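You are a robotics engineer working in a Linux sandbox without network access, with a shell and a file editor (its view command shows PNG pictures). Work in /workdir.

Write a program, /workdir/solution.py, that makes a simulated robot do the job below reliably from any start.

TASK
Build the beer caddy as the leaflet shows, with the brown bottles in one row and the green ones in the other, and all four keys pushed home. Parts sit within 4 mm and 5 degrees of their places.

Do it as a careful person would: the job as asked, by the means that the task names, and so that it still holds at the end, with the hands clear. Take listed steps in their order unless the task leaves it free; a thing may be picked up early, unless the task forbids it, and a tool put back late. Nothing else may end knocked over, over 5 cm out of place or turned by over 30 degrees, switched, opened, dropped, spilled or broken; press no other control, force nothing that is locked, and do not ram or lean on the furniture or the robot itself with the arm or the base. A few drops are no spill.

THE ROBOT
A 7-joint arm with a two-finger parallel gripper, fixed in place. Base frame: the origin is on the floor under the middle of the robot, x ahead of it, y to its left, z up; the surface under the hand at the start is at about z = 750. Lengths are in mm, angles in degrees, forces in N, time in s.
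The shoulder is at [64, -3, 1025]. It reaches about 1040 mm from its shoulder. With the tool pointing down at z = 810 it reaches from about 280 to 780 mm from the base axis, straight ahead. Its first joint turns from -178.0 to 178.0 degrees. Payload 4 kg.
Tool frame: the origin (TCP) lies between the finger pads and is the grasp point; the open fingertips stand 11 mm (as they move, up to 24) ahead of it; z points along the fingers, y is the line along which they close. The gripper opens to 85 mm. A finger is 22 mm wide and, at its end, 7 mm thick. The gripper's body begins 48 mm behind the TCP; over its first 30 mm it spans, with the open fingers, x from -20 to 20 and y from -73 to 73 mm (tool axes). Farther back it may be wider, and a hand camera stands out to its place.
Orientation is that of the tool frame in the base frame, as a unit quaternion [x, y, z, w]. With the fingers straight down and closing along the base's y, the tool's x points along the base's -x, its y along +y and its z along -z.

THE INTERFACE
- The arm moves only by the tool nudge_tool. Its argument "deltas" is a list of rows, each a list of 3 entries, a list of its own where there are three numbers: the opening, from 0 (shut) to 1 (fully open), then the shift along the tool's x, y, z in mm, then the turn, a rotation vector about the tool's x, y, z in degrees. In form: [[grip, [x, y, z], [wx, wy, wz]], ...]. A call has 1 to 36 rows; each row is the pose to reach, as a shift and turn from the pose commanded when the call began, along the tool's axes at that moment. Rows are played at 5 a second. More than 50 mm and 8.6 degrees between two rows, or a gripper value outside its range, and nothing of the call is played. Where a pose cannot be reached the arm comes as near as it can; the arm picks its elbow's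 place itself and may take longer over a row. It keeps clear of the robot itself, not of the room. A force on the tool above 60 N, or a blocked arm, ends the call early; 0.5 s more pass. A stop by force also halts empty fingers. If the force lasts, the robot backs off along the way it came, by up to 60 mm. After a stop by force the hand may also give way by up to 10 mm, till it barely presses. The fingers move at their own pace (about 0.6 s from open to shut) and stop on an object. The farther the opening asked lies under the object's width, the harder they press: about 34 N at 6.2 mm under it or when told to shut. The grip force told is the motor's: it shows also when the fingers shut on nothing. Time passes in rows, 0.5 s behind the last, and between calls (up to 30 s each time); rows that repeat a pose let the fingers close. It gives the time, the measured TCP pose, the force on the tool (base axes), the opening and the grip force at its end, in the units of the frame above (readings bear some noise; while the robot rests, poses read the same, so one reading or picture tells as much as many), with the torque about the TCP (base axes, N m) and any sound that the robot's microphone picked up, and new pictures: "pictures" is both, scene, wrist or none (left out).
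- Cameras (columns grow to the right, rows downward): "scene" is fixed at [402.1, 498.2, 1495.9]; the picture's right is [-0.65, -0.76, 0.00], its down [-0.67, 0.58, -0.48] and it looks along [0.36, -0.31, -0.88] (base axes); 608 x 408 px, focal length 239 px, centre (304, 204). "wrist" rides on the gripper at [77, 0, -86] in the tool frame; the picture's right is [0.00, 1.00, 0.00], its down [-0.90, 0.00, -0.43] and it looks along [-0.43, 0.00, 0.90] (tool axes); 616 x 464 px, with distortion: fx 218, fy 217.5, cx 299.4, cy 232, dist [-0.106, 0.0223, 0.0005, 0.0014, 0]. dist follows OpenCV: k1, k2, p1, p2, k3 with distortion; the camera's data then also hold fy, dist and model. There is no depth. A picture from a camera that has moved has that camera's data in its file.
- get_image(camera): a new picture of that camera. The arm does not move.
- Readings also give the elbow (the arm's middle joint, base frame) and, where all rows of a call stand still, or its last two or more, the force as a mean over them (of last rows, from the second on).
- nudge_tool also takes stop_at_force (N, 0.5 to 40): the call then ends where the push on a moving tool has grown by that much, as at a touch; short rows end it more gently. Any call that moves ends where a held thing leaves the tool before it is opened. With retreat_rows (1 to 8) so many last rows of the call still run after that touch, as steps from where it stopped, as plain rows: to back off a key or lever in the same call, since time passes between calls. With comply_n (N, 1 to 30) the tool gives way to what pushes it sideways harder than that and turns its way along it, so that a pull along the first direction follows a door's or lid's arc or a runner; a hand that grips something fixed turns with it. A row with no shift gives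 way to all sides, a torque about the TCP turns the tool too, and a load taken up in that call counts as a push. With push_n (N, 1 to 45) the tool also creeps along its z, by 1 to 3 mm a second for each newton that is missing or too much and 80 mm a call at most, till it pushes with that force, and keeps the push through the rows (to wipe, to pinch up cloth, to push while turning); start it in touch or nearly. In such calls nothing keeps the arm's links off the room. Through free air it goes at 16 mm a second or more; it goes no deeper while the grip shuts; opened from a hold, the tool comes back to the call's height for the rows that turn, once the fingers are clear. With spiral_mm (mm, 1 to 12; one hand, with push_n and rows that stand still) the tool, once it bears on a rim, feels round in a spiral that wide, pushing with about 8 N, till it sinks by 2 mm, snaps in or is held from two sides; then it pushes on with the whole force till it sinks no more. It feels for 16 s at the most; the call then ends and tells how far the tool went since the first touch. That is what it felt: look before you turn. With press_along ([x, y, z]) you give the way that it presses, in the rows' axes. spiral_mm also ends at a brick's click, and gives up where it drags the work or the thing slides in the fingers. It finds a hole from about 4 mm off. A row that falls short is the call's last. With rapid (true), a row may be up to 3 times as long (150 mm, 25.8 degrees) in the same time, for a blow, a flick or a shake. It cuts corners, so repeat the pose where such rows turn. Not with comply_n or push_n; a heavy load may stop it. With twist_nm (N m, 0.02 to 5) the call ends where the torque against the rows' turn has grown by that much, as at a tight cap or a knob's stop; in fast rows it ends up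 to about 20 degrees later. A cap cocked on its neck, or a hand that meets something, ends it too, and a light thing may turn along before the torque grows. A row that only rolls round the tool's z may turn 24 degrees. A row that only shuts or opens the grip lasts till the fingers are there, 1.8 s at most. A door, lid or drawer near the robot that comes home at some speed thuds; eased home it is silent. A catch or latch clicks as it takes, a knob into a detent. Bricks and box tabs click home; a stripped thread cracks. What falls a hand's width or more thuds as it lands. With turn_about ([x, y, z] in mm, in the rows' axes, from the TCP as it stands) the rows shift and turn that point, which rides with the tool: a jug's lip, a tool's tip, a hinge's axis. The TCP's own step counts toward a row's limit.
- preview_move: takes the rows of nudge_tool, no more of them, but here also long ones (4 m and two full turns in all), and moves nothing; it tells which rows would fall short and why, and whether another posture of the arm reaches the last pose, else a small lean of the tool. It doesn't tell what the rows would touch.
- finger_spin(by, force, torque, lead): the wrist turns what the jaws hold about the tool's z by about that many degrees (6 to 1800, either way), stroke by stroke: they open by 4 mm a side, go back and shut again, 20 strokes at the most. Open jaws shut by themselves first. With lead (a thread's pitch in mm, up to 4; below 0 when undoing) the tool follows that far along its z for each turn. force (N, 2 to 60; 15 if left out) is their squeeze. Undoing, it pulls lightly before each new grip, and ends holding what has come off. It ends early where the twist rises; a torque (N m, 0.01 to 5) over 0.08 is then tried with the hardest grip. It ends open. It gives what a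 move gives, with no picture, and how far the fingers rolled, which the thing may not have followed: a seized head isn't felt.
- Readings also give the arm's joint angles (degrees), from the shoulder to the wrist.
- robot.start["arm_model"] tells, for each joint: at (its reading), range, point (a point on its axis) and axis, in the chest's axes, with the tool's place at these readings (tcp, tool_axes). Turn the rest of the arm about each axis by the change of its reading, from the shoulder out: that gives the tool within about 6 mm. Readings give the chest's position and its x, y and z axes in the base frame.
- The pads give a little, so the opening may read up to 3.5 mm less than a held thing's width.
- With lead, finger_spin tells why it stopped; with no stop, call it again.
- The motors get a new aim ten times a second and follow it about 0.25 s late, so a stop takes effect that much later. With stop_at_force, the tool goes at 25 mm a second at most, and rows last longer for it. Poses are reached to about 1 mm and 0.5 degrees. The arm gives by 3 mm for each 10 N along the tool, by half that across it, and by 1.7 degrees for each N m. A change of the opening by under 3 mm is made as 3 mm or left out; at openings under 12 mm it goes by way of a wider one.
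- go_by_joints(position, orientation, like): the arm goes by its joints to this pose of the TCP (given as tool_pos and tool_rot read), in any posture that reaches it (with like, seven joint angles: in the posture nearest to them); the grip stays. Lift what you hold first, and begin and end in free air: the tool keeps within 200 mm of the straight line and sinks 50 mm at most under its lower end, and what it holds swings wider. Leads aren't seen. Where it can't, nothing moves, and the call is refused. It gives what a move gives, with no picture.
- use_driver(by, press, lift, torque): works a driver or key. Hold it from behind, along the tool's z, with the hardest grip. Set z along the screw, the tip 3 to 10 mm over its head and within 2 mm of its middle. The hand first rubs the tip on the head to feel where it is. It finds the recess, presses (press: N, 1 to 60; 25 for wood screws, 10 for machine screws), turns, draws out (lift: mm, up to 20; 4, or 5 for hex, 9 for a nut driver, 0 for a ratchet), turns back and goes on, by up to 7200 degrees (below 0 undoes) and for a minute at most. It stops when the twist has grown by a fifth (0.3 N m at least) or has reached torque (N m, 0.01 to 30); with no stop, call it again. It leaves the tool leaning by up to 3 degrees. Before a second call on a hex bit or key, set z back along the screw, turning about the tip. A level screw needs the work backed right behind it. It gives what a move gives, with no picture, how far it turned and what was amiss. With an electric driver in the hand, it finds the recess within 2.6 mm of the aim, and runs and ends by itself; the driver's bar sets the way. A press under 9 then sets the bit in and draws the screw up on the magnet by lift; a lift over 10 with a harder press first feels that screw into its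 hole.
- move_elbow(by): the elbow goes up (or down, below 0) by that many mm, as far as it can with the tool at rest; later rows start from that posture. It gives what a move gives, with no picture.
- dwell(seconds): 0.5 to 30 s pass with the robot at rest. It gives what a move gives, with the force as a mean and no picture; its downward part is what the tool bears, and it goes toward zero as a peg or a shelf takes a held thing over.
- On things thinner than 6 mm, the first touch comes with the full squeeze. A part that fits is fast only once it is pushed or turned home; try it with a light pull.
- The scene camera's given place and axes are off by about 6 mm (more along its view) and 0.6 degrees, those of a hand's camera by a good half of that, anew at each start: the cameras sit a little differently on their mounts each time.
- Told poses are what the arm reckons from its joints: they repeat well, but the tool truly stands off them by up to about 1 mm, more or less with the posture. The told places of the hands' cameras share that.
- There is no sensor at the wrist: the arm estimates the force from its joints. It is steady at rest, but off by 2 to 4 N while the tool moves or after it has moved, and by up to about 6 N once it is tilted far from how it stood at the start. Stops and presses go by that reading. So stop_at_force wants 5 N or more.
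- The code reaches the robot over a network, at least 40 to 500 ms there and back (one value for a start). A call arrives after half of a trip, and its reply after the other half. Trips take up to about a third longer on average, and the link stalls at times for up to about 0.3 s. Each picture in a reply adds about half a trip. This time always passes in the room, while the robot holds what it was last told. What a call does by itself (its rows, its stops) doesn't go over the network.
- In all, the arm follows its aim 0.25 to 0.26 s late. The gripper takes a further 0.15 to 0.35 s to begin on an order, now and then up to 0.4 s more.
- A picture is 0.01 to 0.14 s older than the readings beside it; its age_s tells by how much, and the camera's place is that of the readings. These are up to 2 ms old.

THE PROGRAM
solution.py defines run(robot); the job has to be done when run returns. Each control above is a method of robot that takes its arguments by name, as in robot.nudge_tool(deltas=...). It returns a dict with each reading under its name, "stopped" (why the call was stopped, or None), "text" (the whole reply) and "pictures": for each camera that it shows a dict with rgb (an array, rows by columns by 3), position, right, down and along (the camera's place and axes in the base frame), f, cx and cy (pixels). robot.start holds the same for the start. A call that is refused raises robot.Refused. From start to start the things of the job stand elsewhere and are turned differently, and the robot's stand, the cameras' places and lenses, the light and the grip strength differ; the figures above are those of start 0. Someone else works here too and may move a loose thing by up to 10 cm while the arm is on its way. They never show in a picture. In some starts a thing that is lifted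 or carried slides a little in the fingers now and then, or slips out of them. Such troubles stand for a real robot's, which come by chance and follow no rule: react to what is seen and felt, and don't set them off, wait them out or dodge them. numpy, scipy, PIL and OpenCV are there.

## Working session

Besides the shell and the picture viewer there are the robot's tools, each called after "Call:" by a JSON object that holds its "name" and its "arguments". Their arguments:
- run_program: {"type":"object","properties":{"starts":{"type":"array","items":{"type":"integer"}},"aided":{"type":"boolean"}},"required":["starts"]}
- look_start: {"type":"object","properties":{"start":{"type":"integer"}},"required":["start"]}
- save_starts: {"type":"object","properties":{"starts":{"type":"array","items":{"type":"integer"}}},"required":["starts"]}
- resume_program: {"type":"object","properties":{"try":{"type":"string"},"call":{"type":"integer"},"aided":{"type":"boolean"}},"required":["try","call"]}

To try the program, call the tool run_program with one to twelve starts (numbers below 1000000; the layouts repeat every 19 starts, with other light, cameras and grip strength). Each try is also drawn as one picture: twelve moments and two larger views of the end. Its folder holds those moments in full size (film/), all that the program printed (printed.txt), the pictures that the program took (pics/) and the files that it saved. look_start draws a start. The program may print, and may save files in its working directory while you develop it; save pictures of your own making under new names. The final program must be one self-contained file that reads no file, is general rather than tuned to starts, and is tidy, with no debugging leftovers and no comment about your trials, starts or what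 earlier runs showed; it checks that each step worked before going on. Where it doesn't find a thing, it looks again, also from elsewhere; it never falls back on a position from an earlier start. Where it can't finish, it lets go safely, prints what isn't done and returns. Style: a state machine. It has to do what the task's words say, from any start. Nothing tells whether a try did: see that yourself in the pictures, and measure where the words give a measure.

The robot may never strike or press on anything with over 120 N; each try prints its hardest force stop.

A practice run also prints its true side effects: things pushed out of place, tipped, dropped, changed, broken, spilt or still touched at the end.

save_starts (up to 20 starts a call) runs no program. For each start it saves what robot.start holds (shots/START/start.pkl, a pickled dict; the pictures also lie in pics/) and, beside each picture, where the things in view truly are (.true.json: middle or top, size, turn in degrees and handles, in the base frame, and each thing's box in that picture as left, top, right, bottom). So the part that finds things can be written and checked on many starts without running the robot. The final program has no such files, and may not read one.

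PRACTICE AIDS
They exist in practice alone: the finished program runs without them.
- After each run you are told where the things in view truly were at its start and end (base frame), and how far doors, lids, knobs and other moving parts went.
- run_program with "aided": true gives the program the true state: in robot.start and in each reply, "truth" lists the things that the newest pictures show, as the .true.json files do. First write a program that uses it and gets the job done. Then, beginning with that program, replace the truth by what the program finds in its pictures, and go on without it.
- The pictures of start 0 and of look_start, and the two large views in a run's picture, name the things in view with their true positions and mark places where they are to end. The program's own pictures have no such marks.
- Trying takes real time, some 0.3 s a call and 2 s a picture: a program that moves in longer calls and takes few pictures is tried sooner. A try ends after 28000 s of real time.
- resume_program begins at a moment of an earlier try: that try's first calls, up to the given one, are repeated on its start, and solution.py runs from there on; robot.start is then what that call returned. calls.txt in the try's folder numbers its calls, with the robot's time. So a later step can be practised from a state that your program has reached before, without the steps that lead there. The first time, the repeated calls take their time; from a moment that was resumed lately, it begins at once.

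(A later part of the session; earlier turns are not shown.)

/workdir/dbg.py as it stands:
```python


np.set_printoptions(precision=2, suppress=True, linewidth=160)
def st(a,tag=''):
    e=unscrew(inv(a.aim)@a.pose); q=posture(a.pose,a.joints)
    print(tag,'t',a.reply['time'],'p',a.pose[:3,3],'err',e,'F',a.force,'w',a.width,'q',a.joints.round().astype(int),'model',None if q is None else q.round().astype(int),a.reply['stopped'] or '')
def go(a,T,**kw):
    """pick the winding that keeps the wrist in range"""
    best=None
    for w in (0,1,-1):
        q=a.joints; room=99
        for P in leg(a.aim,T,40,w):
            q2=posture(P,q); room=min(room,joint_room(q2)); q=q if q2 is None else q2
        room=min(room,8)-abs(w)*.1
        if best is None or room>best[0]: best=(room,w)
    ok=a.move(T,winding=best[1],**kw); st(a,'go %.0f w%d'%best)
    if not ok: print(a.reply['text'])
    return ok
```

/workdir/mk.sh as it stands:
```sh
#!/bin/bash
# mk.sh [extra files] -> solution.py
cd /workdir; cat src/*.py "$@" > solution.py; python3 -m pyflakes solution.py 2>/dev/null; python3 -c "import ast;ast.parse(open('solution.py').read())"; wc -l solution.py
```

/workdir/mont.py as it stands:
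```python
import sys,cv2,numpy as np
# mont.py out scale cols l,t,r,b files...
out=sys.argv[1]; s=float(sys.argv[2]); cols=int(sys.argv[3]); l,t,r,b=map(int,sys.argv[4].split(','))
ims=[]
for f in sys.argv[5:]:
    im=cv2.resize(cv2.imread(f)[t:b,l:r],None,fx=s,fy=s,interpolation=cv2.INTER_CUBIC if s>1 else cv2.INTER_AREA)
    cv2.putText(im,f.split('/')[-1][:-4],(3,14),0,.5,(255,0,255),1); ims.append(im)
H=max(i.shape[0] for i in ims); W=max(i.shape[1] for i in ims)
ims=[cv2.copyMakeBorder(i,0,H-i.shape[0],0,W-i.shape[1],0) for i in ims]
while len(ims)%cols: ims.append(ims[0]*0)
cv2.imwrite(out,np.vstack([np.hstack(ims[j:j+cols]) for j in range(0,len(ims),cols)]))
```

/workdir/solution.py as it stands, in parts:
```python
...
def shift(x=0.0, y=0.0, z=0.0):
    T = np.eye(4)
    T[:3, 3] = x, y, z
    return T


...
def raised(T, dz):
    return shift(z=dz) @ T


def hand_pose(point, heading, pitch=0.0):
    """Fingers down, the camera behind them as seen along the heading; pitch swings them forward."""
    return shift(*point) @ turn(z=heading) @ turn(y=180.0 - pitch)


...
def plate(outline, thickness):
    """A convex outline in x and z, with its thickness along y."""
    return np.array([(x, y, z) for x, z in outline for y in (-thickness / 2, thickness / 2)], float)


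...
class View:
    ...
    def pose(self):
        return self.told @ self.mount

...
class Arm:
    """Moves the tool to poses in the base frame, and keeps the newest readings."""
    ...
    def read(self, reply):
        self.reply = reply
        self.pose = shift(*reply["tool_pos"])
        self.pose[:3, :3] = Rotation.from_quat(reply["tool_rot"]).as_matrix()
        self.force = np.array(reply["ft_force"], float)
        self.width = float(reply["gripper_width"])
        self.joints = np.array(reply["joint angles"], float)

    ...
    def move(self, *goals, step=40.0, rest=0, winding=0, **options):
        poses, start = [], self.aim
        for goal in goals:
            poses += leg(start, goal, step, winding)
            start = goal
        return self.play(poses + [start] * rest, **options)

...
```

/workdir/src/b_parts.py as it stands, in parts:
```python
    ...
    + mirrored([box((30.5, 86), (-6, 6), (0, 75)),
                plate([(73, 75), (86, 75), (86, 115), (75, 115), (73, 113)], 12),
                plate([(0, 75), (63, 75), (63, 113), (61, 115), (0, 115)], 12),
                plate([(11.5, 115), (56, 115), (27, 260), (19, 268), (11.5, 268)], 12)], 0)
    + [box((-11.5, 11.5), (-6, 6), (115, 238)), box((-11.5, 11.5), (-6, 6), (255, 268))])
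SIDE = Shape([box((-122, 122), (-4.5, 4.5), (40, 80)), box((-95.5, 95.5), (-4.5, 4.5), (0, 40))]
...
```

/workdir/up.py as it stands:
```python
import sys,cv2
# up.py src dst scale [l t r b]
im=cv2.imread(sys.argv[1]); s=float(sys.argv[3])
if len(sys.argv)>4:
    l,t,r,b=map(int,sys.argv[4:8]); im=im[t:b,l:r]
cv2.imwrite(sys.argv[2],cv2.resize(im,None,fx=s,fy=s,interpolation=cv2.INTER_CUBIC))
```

View /workdir/v/b.png

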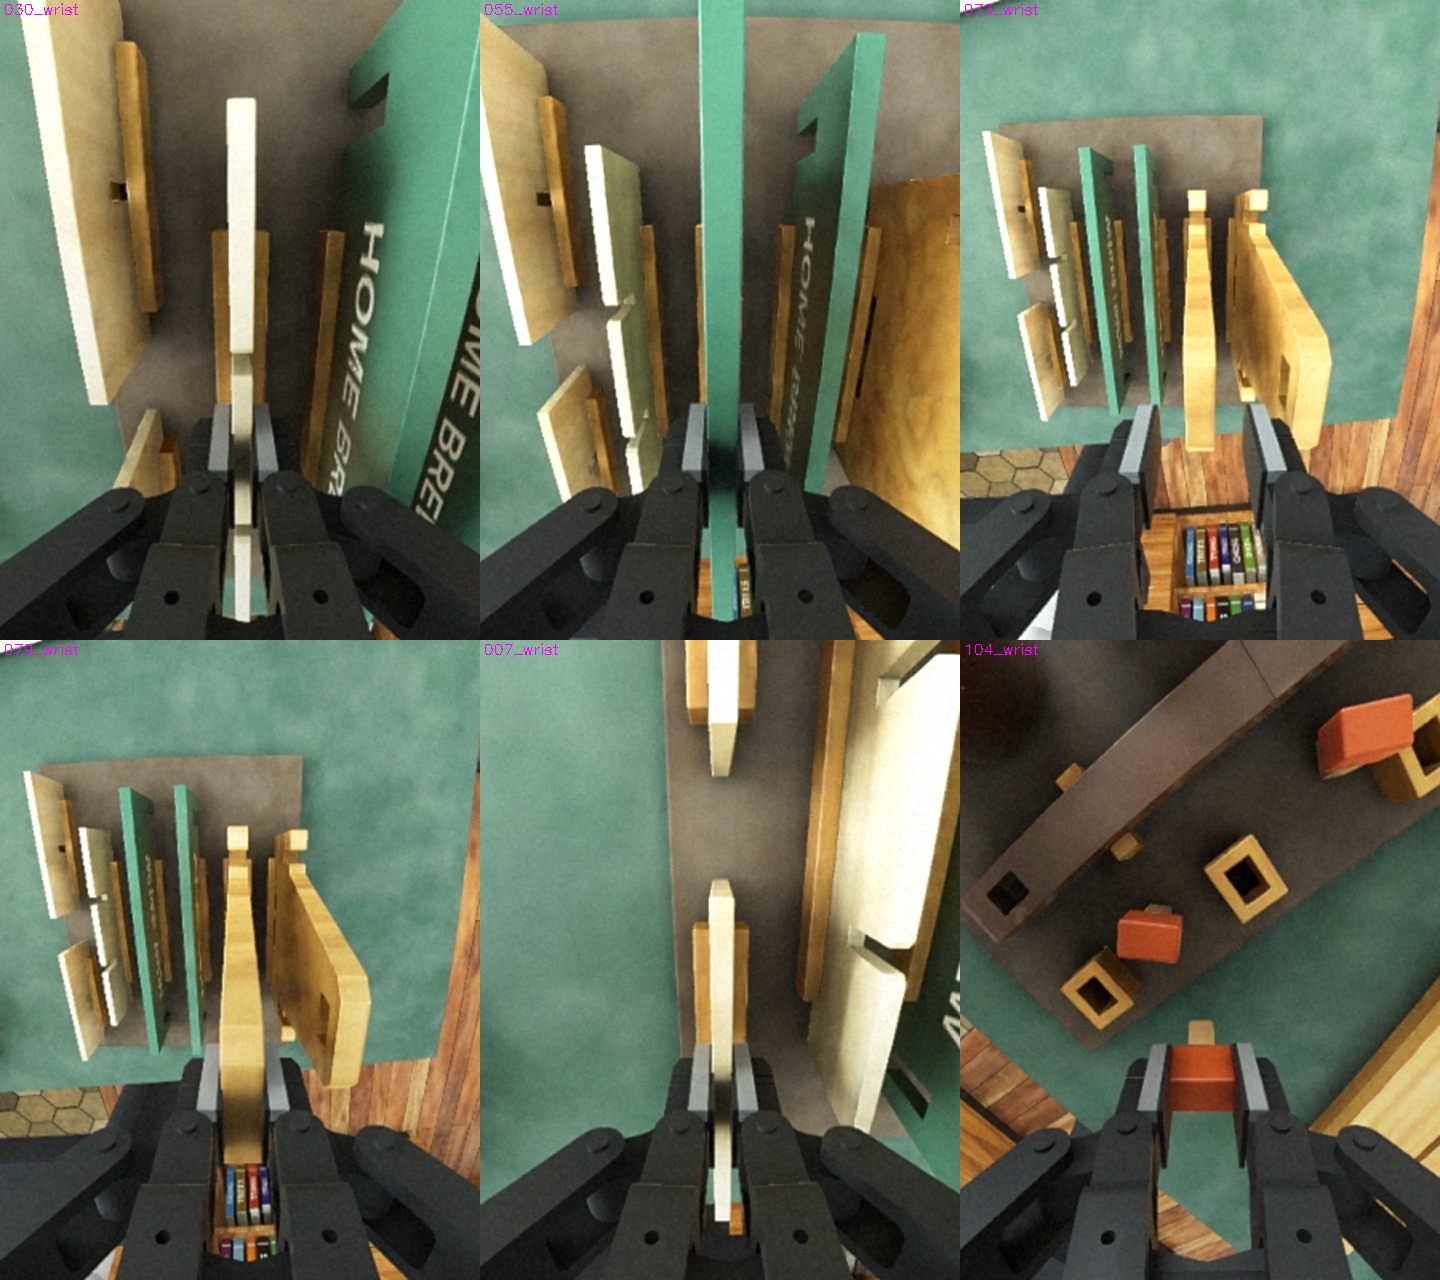

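```bash
cd /workdir; python3 - <<'E'
s=open('src/b_parts.py').read()
s=s.replace("plate([(73, 75), (86, 75), (86, 115), (75, 115), (73, 113)], 12)","plate([(72.5, 75), (86, 75), (86, 115), (74.5, 115), (72.5, 113)], 12)")
s=s.replace("plate([(0, 75), (63, 75), (63, 113), (61, 115), (0, 115)], 12)","plate([(0, 75), (62.5, 75), (62.5, 113), (60.5, 115), (0, 115)], 12)")
s=s.replace("(115, 238)","(115, 237.6)").replace("(255, 268)","(254.6, 268)")
open('src/b_parts.py','w').write(s)
E
cat > e4.py <<'E'
def run(robot):
    a=Arm(robot)
    a.move(raised(a.aim,1130-a.aim[2,3]))
    for p,h in [((430,-280,1130),-125),((450,0,1130),-90),((430,330,1130),-50),((540,330,1080),205),((470,180,1130),105),((470,-150,1130),75)]:
        go(a,hand_pose(p,h),rest=1,pictures='wrist')
    if robot.start['tool_pos'][0]==316.9:
        T=hand_pose((500,100,900),90); go(a,T)
        for k in range(3):
            for s in (.2,.2,.2,.2,-.2,-.2,-.2,-.2,.5,-.5):
                d=np.zeros(3); d[k]=s; a.move(shift(*d)@a.aim); print(k,s,a.aim[:3,3]-T[:3,3],a.pose[:3,3]-T[:3,3],a.force)
        a.move(hand_pose((500,100,1400),90)); print(a.reply['text'],a.reply.keys())
E
./mk.sh dbg.py e4.py
```

```text
500 solution.py
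```

Call:
{"name": "run_program", "arguments": {"starts": [0]}}

```text
start 0: the program ran to its end; ended at 53 s after 39 calls; force stops 0; side effects: none; picture: runs/006_start0/film.png
truly, at the start (base frame, mm): caddy floor middle [512.0, 131.0, 763.0], turned 25.0 degrees; caddy end middle [528.0, -338.0, 892.0], turned -95.0 degrees; caddy side middle [536.0, -250.0, 798.0], turned -5.0 degrees; short divider middle [468.0, -111.0, 788.0], turned -95.0 degrees; caddy end middle [532.0, -294.0, 892.0], turned -95.0 degrees; caddy side middle [540.0, -206.0, 798.0], turned -5.0 degrees; short divider middle [627.0, -125.0, 788.0], turned -95.0 degrees; long divider middle [544.0, -162.0, 790.0], turned -5.0 degrees; caddy handle middle [528.0, 377.0, 778.0], turned 1.0 degrees; wedge key middle [545.0, 341.0, 780.0], turned 67.0 degrees; wedge key middle [439.0, 284.0, 772.0], turned -126.0 degrees; wedge key middle [448.0, 329.0, 780.0], turned 47.0 degrees; wedge key middle [717.0, 402.0, 772.0], turned -33.0 degrees; amber ale bottle middle [447.0, 447.0, 853.0], turned -144.0 degrees; amber ale bottle middle [527.0, 446.0, 853.0], turned -89.0 degrees; amber ale bottle middle [632.0, 448.0, 853.0], turned -89.0 degrees
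truly, at the end (base frame, mm): caddy floor middle [512.0, 131.0, 763.0], turned 25.0 degrees; caddy end middle [528.0, -338.0, 892.0], turned -95.0 degrees; caddy side middle [536.0, -250.0, 798.0], turned -5.0 degrees; short divider middle [468.0, -111.0, 788.0], turned -95.0 degrees; caddy end middle [532.0, -294.0, 892.0], turned -95.0 degrees; caddy side middle [540.0, -206.0, 798.0], turned -5.0 degrees; short divider middle [627.0, -125.0, 788.0], turned -95.0 degrees; long divider middle [544.0, -162.0, 790.0], turned -5.0 degrees; caddy handle middle [528.0, 377.0, 778.0], turned 1.0 degrees; wedge key middle [545.0, 341.0, 780.0], turned 67.0 degrees; wedge key middle [439.0, 284.0, 772.0], turned -126.0 degrees; wedge key middle [448.0, 329.0, 780.0], turned 47.0 degrees; wedge key middle [717.0, 402.0, 772.0], turned -33.0 degrees; amber ale bottle middle [447.0, 447.0, 853.0], turned -144.0 degrees; amber ale bottle middle [527.0, 446.0, 853.0], turned -89.0 degrees; amber ale bottle middle [632.0, 448.0, 853.0], turned -89.0 degrees
[  13   28    0   98    0   54 -103] 
0 0.2 [0.2 0.  0. ] [-0.2  0.3 -0.1] [-1.5 -2.1  1.1]
0 0.2 [0.4 0.  0. ] [ 0.7 -0.5  0.1] [-2.1 -1.8  0.4]
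0 0.2 [0.6 0.  0. ] [ 0.6 -0.5  0. ] [-2.  -1.7  0.4]
0 0.2 [0.8 0.  0. ] [ 0.6 -0.4  0. ] [-2.  -1.8  0.4]
0 -0.2 [0.6 0.  0. ] [ 0.6 -0.5  0. ] [-2.  -1.7  0.4]
0 -0.2 [0.4 0.  0. ] [ 0.6 -0.4  0. ] [-2.  -1.8  0.3]
0 -0.2 [0.2 0.  0. ] [ 0.6 -0.4  0. ] [-2.  -1.8  0.3]
0 -0.2 [0. 0. 0.] [ 0.6 -0.5  0. ] [-2.  -1.7  0.3]
0 0.5 [0.5 0.  0. ] [ 0.6 -0.5  0. ] [-1.9 -1.8  0.4]
0 -0.5 [0. 0. 0.] [ 0.6 -0.5  0. ] [-1.9 -1.7  0.4]
1 0.2 [0.  0.2 0. ] [-0.3  0.1 -0.3] [-1.5 -1.1  0.1]
1 0.2 [0.  0.4 0. ] [-0.2  0.1 -0.2] [-1.6 -1.   0. ]
1 0.2 [0.  0.6 0. ] [-0.2  0.1 -0.3] [-1.6 -1.   0.1]
1 0.2 [0.  0.8 0. ] [-0.2  0.1 -0.3] [-1.6 -1.1  0.1]
1 -0.2 [0.  0.6 0. ] [-0.2  0.1 -0.3] [-1.6 -1.1  0.1]
1 -0.2 [0.  0.4 0. ] [-0.2  0.1 -0.3] [-1.6 -1.   0.1]
1 -0.2 [0.  0.2 0. ] [-0.2  0.1 -0.3] [-1.6 -1.1  0.1]
1 -0.2 [0. 0. 0.] [-0.2  0.1 -0.3] [-1.6 -1.   0.2]
1 0.5 [0.  0.5 0. ] [-0.2  0.1 -0.3] [-1.6 -1.1  0.1]
1 -0.5 [0. 0. 0.] [-0.2  0.1 -0.3] [-1.7 -1.   0.1]
2 0.2 [0.  0.  0.2] [-0.2  0.1 -0.3] [-1.7 -1.1  0.1]
2 0.2 [0.  0.  0.4] [-0.2  0.1 -0.3] [-1.7 -1.   0.1]
2 0.2 [0.  0.  0.6] [0.  0.2 1. ] [-2.2 -0.6  0.1]
2 0.2 [0.  0.  0.8] [-0.1  0.2  0.9] [-2.3 -0.6  0.1]
2 -0.2 [0.  0.  0.6] [-0.1  0.2  0.9] [-2.3 -0.6  0.2]
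2 -0.2 [0.  0.  0.4] [-0.1  0.2  0.9] [-2.2 -0.6  0.2]
2 -0.2 [0.  0.  0.2] [-0.1  0.2  0.9] [-2.2 -0.6  0.1]
2 -0.2 [0. 0. 0.] [ 0.   0.1 -0.1] [-2.3 -0.5  0.4]
2 0.5 [0.  0.  0.5] [0.2 0.3 1. ] [-2.6  0.7  0.4]
2 -0.5 [0. 0. 0.] [0.  0.2 0.1] [-3.   0.4  0.9]
time: 52.7
tool_pos: [498.1, 98.8, 1254.9]
tool_rot: [0.708, -0.706, 0.008, -0.013]
ft_force: [-1.2, -0.9, -0.5]
ft_torque: [0.17, -0.26, -0.07]
gripper_width: 85.2
finger_force: 0.1
joint angles: [18.8, 22.9, 14.2, 38.4, -6.4, 117.4, -98.8]
elbow: [217.8, 48.2, 1412.0]
out of reach, approached as far as the arm can: row 10 (row 10: joint 6 at its end (1 is at the shoulder); short by 30.0 mm and 2.0 degrees)
joints allow a turn about the tool's z of: [80.0, -280.0]
chest position: [0.2, 0.1, 1024.8]
chest axes: [[1.0, 0.0, 0.0], [0.0, 1.0, 0.0], [0.0, 0.0, 1.0]] dict_keys(['stopped', 'text', 'time', 'tool_pos', 'tool_rot', 'ft_force', 'ft_torque', 'gripper_width', 'finger_force', 'joint angles', 'elbow', 'out of reach, approached as far as the arm can', "joints allow a turn about the tool's z of", 'chest position', 'chest axes', 'pictures'])
```

```bash
cd /workdir; python3 mont.py v/a.png 0.85 3 0,0,616,464 $(ls runs/006_start0/pics/*wrist.png | tail -n +2); grep ^go runs/006_start0/printed.txt | cut -c1-200
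```

```text
go 8 w0 t 5.2 p [ 429.9 -280.1 1129.6] err [-0.14 -0.02  0.4   0.1   0.05 -0.13] F [-0.6  0.   0. ] w 85.2 q [-11  24  46  66 -17  96 107] model [-37  21   0  65   0  94  92] 
go 8 w0 t 7.6 p [ 449.6    0.1 1130.7] err [ 0.1  -0.4  -0.7   0.16  0.    0.16] F [ 0.6 -2.2  0.4] w 85.2 q [23 11 30 80 -5 91 96] model [ 0 10  0 79  0 90 90] 
go 8 w0 t 10.4 p [ 429.5  330.3 1130.1] err [ 0.55 -0.19 -0.1   0.    0.    0.05] F [ 0.1 -2.2 -0.8] w 85.2 q [49 26 14 58 -6 97 93] model [42 26  0 58  0 97 88] 
go 8 w0 t 14.1 p [ 539.8  329.6 1079.6] err [-0.35  0.28  0.4  -0.09 -0.14  0.04] F [-0.7  0.4  1. ] w 85.2 q [ 47  42  35  43 -23 100   2] model [ 35  40   0  42   0  98 -10] 
go 8 w0 t 17.6 p [ 470.3  180.3 1129.9] err [-0.21 -0.37  0.1   0.18 -0.14  0.05] F [-1.8 -0.9  0.2] w 85.2 q [ 61  26  64  70 -23  97 -78] model [ 24  18   0  69   0  93 -99] 
go 8 w0 t 20.2 p [ 470.4 -150.4 1130.1] err [ 0.28 -0.49 -0.1  -0.11 -0.23 -0.21] F [-1.  -0.5  0.7] w 85.2 q [ 21  26  70  72 -24  98 -61] model [-20  17   0  71   0  92 -85] 
go 8 w0 t 22.9 p [499.6 100.8 899.5] err [-0.8   0.4   0.5  -0.32  0.16 -0.08] F [-1.5 -2.   1. ] w 85.2 q [ 50  38  60 100 -36  64 -69] model [  13   28    0   98    0   54 -103] 
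```

View /workdir/v/a.png

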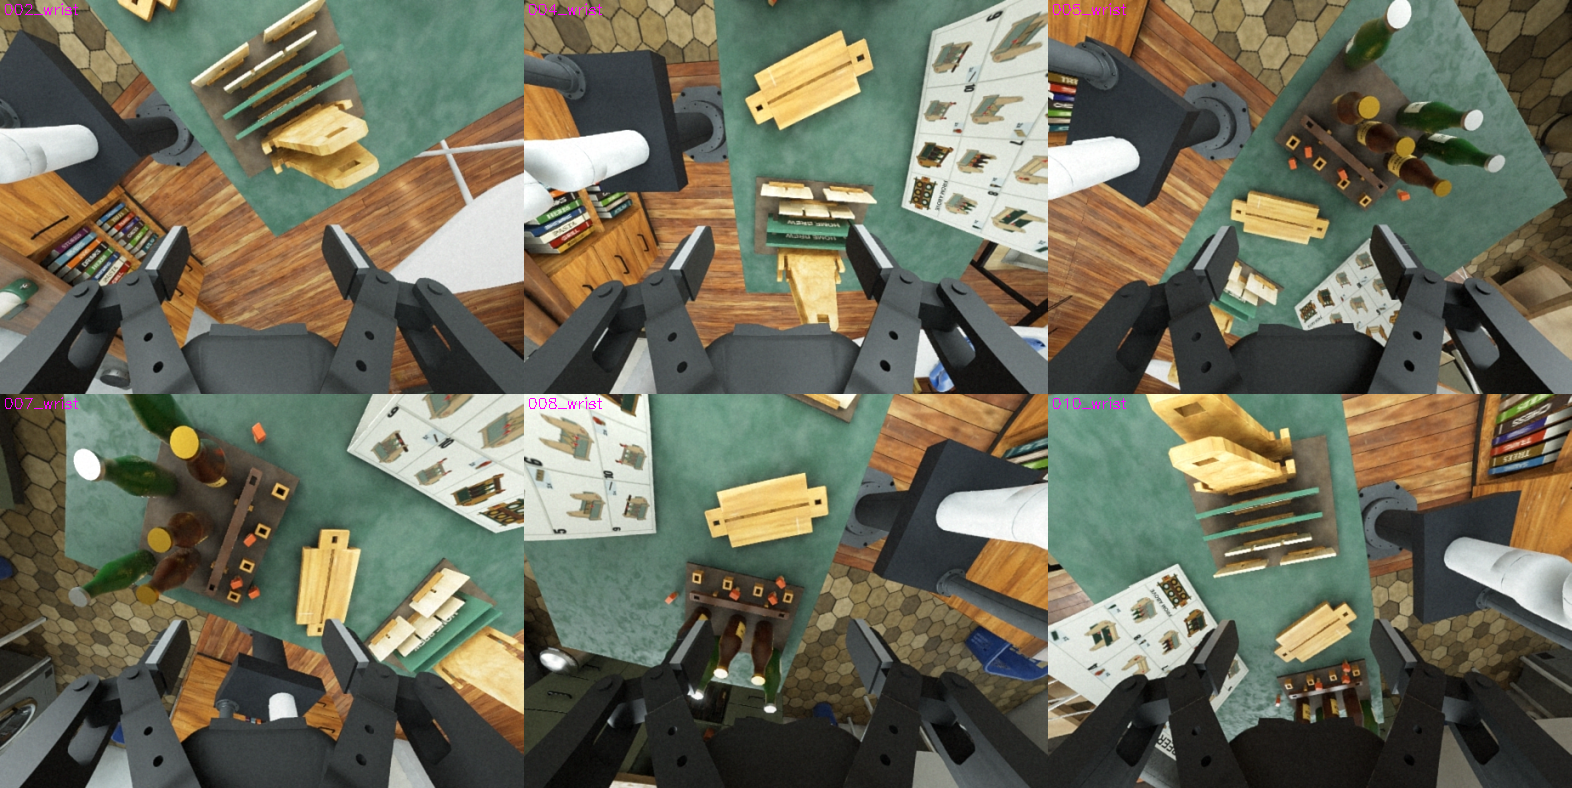

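```bash
cd /workdir && ls -la . src runs && cat mk.sh && wc -l src/*.py *.py && cat src/a_geom.py src/b_parts.py
```

```text
.:
total 120
drwxr-xr-x  8 agent agent  4096 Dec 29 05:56 .
drwxr-xr-x 22 root  root   4096 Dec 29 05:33 ..
-rw-r--r--  1 agent agent   807 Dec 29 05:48 dbg.py
-rw-r--r--  1 agent agent  3741 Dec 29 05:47 dev.py
-rw-r--r--  1 agent agent   689 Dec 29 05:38 e1.py
-rw-r--r--  1 agent agent  1712 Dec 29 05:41 e2.py
-rw-r--r--  1 agent agent  1899 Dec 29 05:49 e3.py
-rw-r--r--  1 agent agent   655 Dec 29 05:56 e4.py
-rw-r--r--  1 agent agent  2347 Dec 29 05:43 geo.py
-rw-r--r--  1 agent agent  2022 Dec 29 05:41 lib0.py
-rwxr-xr-x  1 agent agent   221 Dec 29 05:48 mk.sh
-rw-r--r--  1 agent agent   664 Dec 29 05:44 mont.py
-rw-r--r--  1 agent agent   256 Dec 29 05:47 mount0.npy
drwxr-xr-x  2 agent agent  4096 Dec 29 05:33 pics
drwxr-xr-x  7 agent agent  4096 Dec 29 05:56 runs
drwxr-xr-x 21 agent agent  4096 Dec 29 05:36 shots
-rw-r--r--  1 agent agent 21908 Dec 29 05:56 solution.py
drwxr-xr-x  2 agent agent  4096 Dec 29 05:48 src
drwxr-xr-x  3 agent agent  4096 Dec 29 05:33 start0
-rw-r--r--  1 agent agent   852 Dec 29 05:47 t1.py
-rw-r--r--  1 agent agent   991 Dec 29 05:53 t2.py
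-rw-r--r--  1 agent agent  1087 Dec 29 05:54 t3.py
-rw-r--r--  1 agent agent   252 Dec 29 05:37 up.py
drwxr-xr-x  2 agent agent  4096 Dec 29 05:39 v

runs:
total 28
drwxr-xr-x 7 agent agent 4096 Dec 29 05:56 .
drwxr-xr-x 8 agent agent 4096 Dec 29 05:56 ..
drwxr-xr-x 4 agent agent 4096 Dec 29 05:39 002_start0
drwxr-xr-x 4 agent agent 4096 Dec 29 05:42 003_start0
drwxr-xr-x 4 agent agent 4096 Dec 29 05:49 004_start0
drwxr-xr-x 4 agent agent 4096 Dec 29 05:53 005_start0
drwxr-xr-x 4 agent agent 4096 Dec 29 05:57 006_start0

src:
total 36
drwxr-xr-x 2 agent agent 4096 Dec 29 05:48 .
drwxr-xr-x 8 agent agent 4096 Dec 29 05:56 ..
-rw-r--r-- 1 agent agent 4957 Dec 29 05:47 a_geom.py
-rw-r--r-- 1 agent agent 3277 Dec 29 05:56 b_parts.py
-rw-r--r-- 1 agent agent 7337 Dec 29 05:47 c_view.py
-rw-r--r-- 1 agent agent 4875 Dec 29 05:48 d_arm.py
#!/bin/bash
# mk.sh [extra files] -> solution.py
cd /workdir; cat src/*.py "$@" > solution.py; python3 -m pyflakes solution.py 2>/dev/null; python3 -c "import ast;ast.parse(open('solution.py').read())"; wc -l solution.py
  155 src/a_geom.py
   61 src/b_parts.py
  148 src/c_view.py
  107 src/d_arm.py
   18 dbg.py
   56 dev.py
   13 e1.py
   41 e2.py
   31 e3.py
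   11 e4.py
   40 geo.py
   29 lib0.py
   11 mont.py
  500 solution.py
   17 t1.py
    9 t2.py
   19 t3.py
    6 up.py
 1272 total
import itertools

import cv2
import numpy as np
from scipy import ndimage
from scipy.spatial import ConvexHull
from scipy.spatial.transform import Rotation

TABLE = 750.0
BOARD = 8.0
UP = np.array([0.0, 0.0, 1.0])


# ---------------------------------------------------------------- poses (4 x 4, mm, degrees)

def shift(x=0.0, y=0.0, z=0.0):
    T = np.eye(4)
    T[:3, 3] = x, y, z
    return T


def turn(x=0.0, y=0.0, z=0.0):
    T = np.eye(4)
    T[:3, :3] = cv2.Rodrigues(np.radians([x, y, z]))[0]
    return T


def inv(T):
    out = np.eye(4)
    out[:3, :3] = T[:3, :3].T
    out[:3, 3] = -T[:3, :3].T @ T[:3, 3]
    return out


def carry(T, points):
    return np.asarray(points, float) @ T[:3, :3].T + T[:3, 3]


def screw(v):
    return shift(*v[:3]) @ turn(*v[3:])


def unscrew(T):
    return np.r_[T[:3, 3], Rotation.from_matrix(T[:3, :3]).as_rotvec(degrees=True)]


def flat(x, y, z, yaw):
    return shift(x, y, z) @ turn(z=yaw)


def yaw_of(T):
    return np.degrees(np.arctan2(T[1, 0], T[0, 0]))


def tilt_of(T):
    return np.degrees(np.arccos(np.clip(T[2, 2], -1, 1)))


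def bearing(v):
    return np.degrees(np.arctan2(v[1], v[0]))


def wrap(angle, period=360.0):
    return (angle + period / 2) % period - period / 2


def norm(v):
    return np.linalg.norm(v, axis=-1)


def raised(T, dz):
    return shift(z=dz) @ T


def hand_pose(point, heading, pitch=0.0):
    """Fingers down, the camera behind them as seen along the heading; pitch swings them forward."""
    return shift(*point) @ turn(z=heading) @ turn(y=180.0 - pitch)


# ---------------------------------------------------------------- shapes

def box(xs, ys, zs):
    return np.array(list(itertools.product(xs, ys, zs)), float)


def plate(outline, thickness):
    """A convex outline in x and z, with its thickness along y."""
    return np.array([(x, y, z) for x, z in outline for y in (-thickness / 2, thickness / 2)], float)


def mirrored(solids, axis):
    flip = np.ones(3)
    flip[axis] = -1
    return list(solids) + [s * flip for s in solids]


def hull_of(corners):
    """Face planes and edges of a convex solid."""
    equations = ConvexHull(corners).equations
    planes = equations[np.unique(np.round(equations, 4) + 0.0, axis=0, return_index=True)[1]]
    touching = np.abs(corners @ planes[:, :3].T + planes[:, 3]) < 1e-3
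    edges = [(corners[i], corners[j]) for i, j in itertools.combinations(range(len(corners)), 2)
             if np.sum(touching[i] & touching[j]) >= 2 and norm(corners[i] - corners[j]) > 1e-3]
    return planes, edges


class Shape:
    """A union of convex solids, with points along its edges for fitting it to pictures."""

    def __init__(self, solids, spacing=3.0):
        self.solids = solids
        hulls = [hull_of(s) for s in solids]
        most = max(len(p) for p, _ in hulls)
        self.planes = np.array([p[np.arange(most) % len(p)] for p, _ in hulls])
        self.corners = np.vstack(solids)
        self.low, self.high = self.corners.min(0), self.corners.max(0)
        self.centre = (self.low + self.high) / 2
        self.radius = norm(self.high - self.low) / 2
        points, ways = [], []
        for a, b in (edge for _, edges in hulls for edge in edges):
            length = norm(b - a)
            if length < 3.5:
                continue
            count = max(1, int((length - 2.5) / spacing) + 1)
            along = (np.arange(count) - (count - 1) / 2) * spacing + length / 2
            way = (b - a) / length
            on_edge = a + along[:, None] * way
            u = np.cross(way, [0.3, 0.5, 0.81])
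            u /= norm(u)
            angles = np.linspace(0, 2 * np.pi, 24, endpoint=False)[:, None]
            ring = 0.2 * (np.cos(angles) * u + np.sin(angles) * np.cross(way, u))
            inside = self.distance((on_edge[:, None] + ring).reshape(-1, 3)).reshape(count, -1) < 1e-6
            filled = inside.mean(1)
            real = (np.abs(filled - 0.5) > 0.09) & (filled < 0.95)
            points.append(on_edge[real])
            ways.append(np.tile(way, (real.sum(), 1)))
        self.points, self.ways = np.vstack(points), np.vstack(ways)

    def heights(self, points):
        flat_planes = self.planes.reshape(-1, 4)
        return (points @ flat_planes[:, :3].T + flat_planes[:, 3]).reshape(len(points), *self.planes.shape[:2])

    def distance(self, points):
        """Distance from the shape, on the safe side; below 0 inside."""
        return self.heights(points).max(2).min(1)

    def hides(self, eye, points, grow=-0.05):
        """Whether the shape lies between the eye and each point."""
        at_eye = self.heights(eye[None]) - grow
        slope = self.heights(points) - grow - at_eye
        slope[np.abs(slope) < 1e-9] = 1e-9
        crossing = -at_eye / slope
        enter = np.where(slope < 0, crossing, 0.0).max(2)
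        leave = np.where(slope > 0, crossing, 1.0).min(2)
        return (np.maximum(enter, 0.0) < np.minimum(leave, 1.0)).any(1)


# ---------------------------------------------------------------- the parts
# Each part stands on its origin, with x along its length and z up.

def frame(xs, ys, zs, hole_xs, hole_ys):
    """A flat box with an upright hole."""
    return [box((xs[0], hole_xs[0]), ys, zs), box((hole_xs[1], xs[1]), ys, zs),
            box(hole_xs, (ys[0], hole_ys[0]), zs), box(hole_xs, (hole_ys[1], ys[1]), zs)]


def tapered(x0, x1, ys, zs, bevel):
    return np.vstack([box([x0], ys, zs), box([x1], (ys[0] + bevel, ys[1] - bevel), (zs[0] + bevel, zs[1] - bevel))])


FLOOR = Shape(
    mirrored([box((-96, 96), (3.5, 62), (14, 26)), box((-96, 96), (44, 60), (0, 14))], 1)
    + [box((-96, 96), (-3.5, 3.5), (14, 21))]
    + mirrored(frame((96, 133), (-30, 30), (14, 26), (108, 123), (-5.5, 5.5))
               + [tapered(133, 136, (-30, 30), (14, 26), 2)], 0))

END = Shape(
    [box((-30.5, 30.5), (-6, 6), (0, 13.5)), box((-30.5, 30.5), (-6, 6), (26.5, 75))]
    + mirrored([box((30.5, 86), (-6, 6), (0, 75)),
                plate([(72.5, 75), (86, 75), (86, 115), (74.5, 115), (72.5, 113)], 12),
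                plate([(0, 75), (62.5, 75), (62.5, 113), (60.5, 115), (0, 115)], 12),
                plate([(11.5, 115), (56, 115), (27, 260), (19, 268), (11.5, 268)], 12)], 0)
    + [box((-11.5, 11.5), (-6, 6), (115, 237.6)), box((-11.5, 11.5), (-6, 6), (254.6, 268))])
SIDE = Shape([box((-122, 122), (-4.5, 4.5), (40, 80)), box((-95.5, 95.5), (-4.5, 4.5), (0, 40))]
             + mirrored([box((108.5, 122), (-4.5, 4.5), (0, 40))], 0))
LONG = Shape([np.vstack([box((-95, 95), (-3, 3), (3, 35)), box((-93, 93), (-1.5, 1.5), [0])]),
              plate([(-28.5, 35), (28.5, 35), (28.5, 63), (26.5, 65), (-26.5, 65), (-28.5, 63)], 6)]
             + mirrored([plate([(35.5, 35), (95, 35), (95, 65), (37.5, 65), (35.5, 63)], 6)], 0))
SHORT = Shape([box((-62, 62), (-3, 3), (30, 60))]
              + mirrored([plate([(3.5, 30), (62, 30), (62, 2), (60, 0), (5.5, 0), (3.5, 2)], 6)], 0))
HANDLE = Shape([box((-108, 108), (-11, 11), (0, 16))]
               + mirrored([box((108, 123), (5.5, 11), (0, 16)), box((108, 123), (-11, -5.5), (0, 16)),
                           box((123, 133), (-11, 11), (0, 16)), tapered(133, 136, (-11, 11), (0, 16), 2)], 0))
KEY = Shape([np.vstack([box((-7, 7), (-5, 5), (2.5, 22)), box((-5, 5), (-3, 3), [0])]),
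             box((-7, 7), (-11, 11), (22, 44))], 2.0)

_finger_shapes = {}


def fingertip(opening):
    """How far the fingertips stand ahead of the TCP."""
    return np.interp(opening, [0, 20, 40, 60, 75, 85], [24.5, 24, 22.5, 19, 15, 11])


def finger_shape(opening):
    half = round(opening) / 2
    if half not in _finger_shapes:
        tip = fingertip(2 * half)
        elbow = 60 + 13 * min(1.0, half / 25)
        knuckle = np.vstack([box((-19, 19), (half, half + 22), [tip - 38]),
                             box((-19, 19), (0, elbow), [tip - 86]), box((-19, 19), [half + 30], [tip - 46])])
        _finger_shapes[half] = Shape(
            mirrored([box((-11, 11), (half, half + 7), (tip - 38, tip)),
                      box((-8, 8), (half + 7, half + 13), (tip - 40, tip - 5)), knuckle], 1)
            + [box((-20, 20), (-45, 45), (-104, -48)), box((-37, 37), (-37, 37), (-150, -102))], 1e3)
    return _finger_shapes[half]
```

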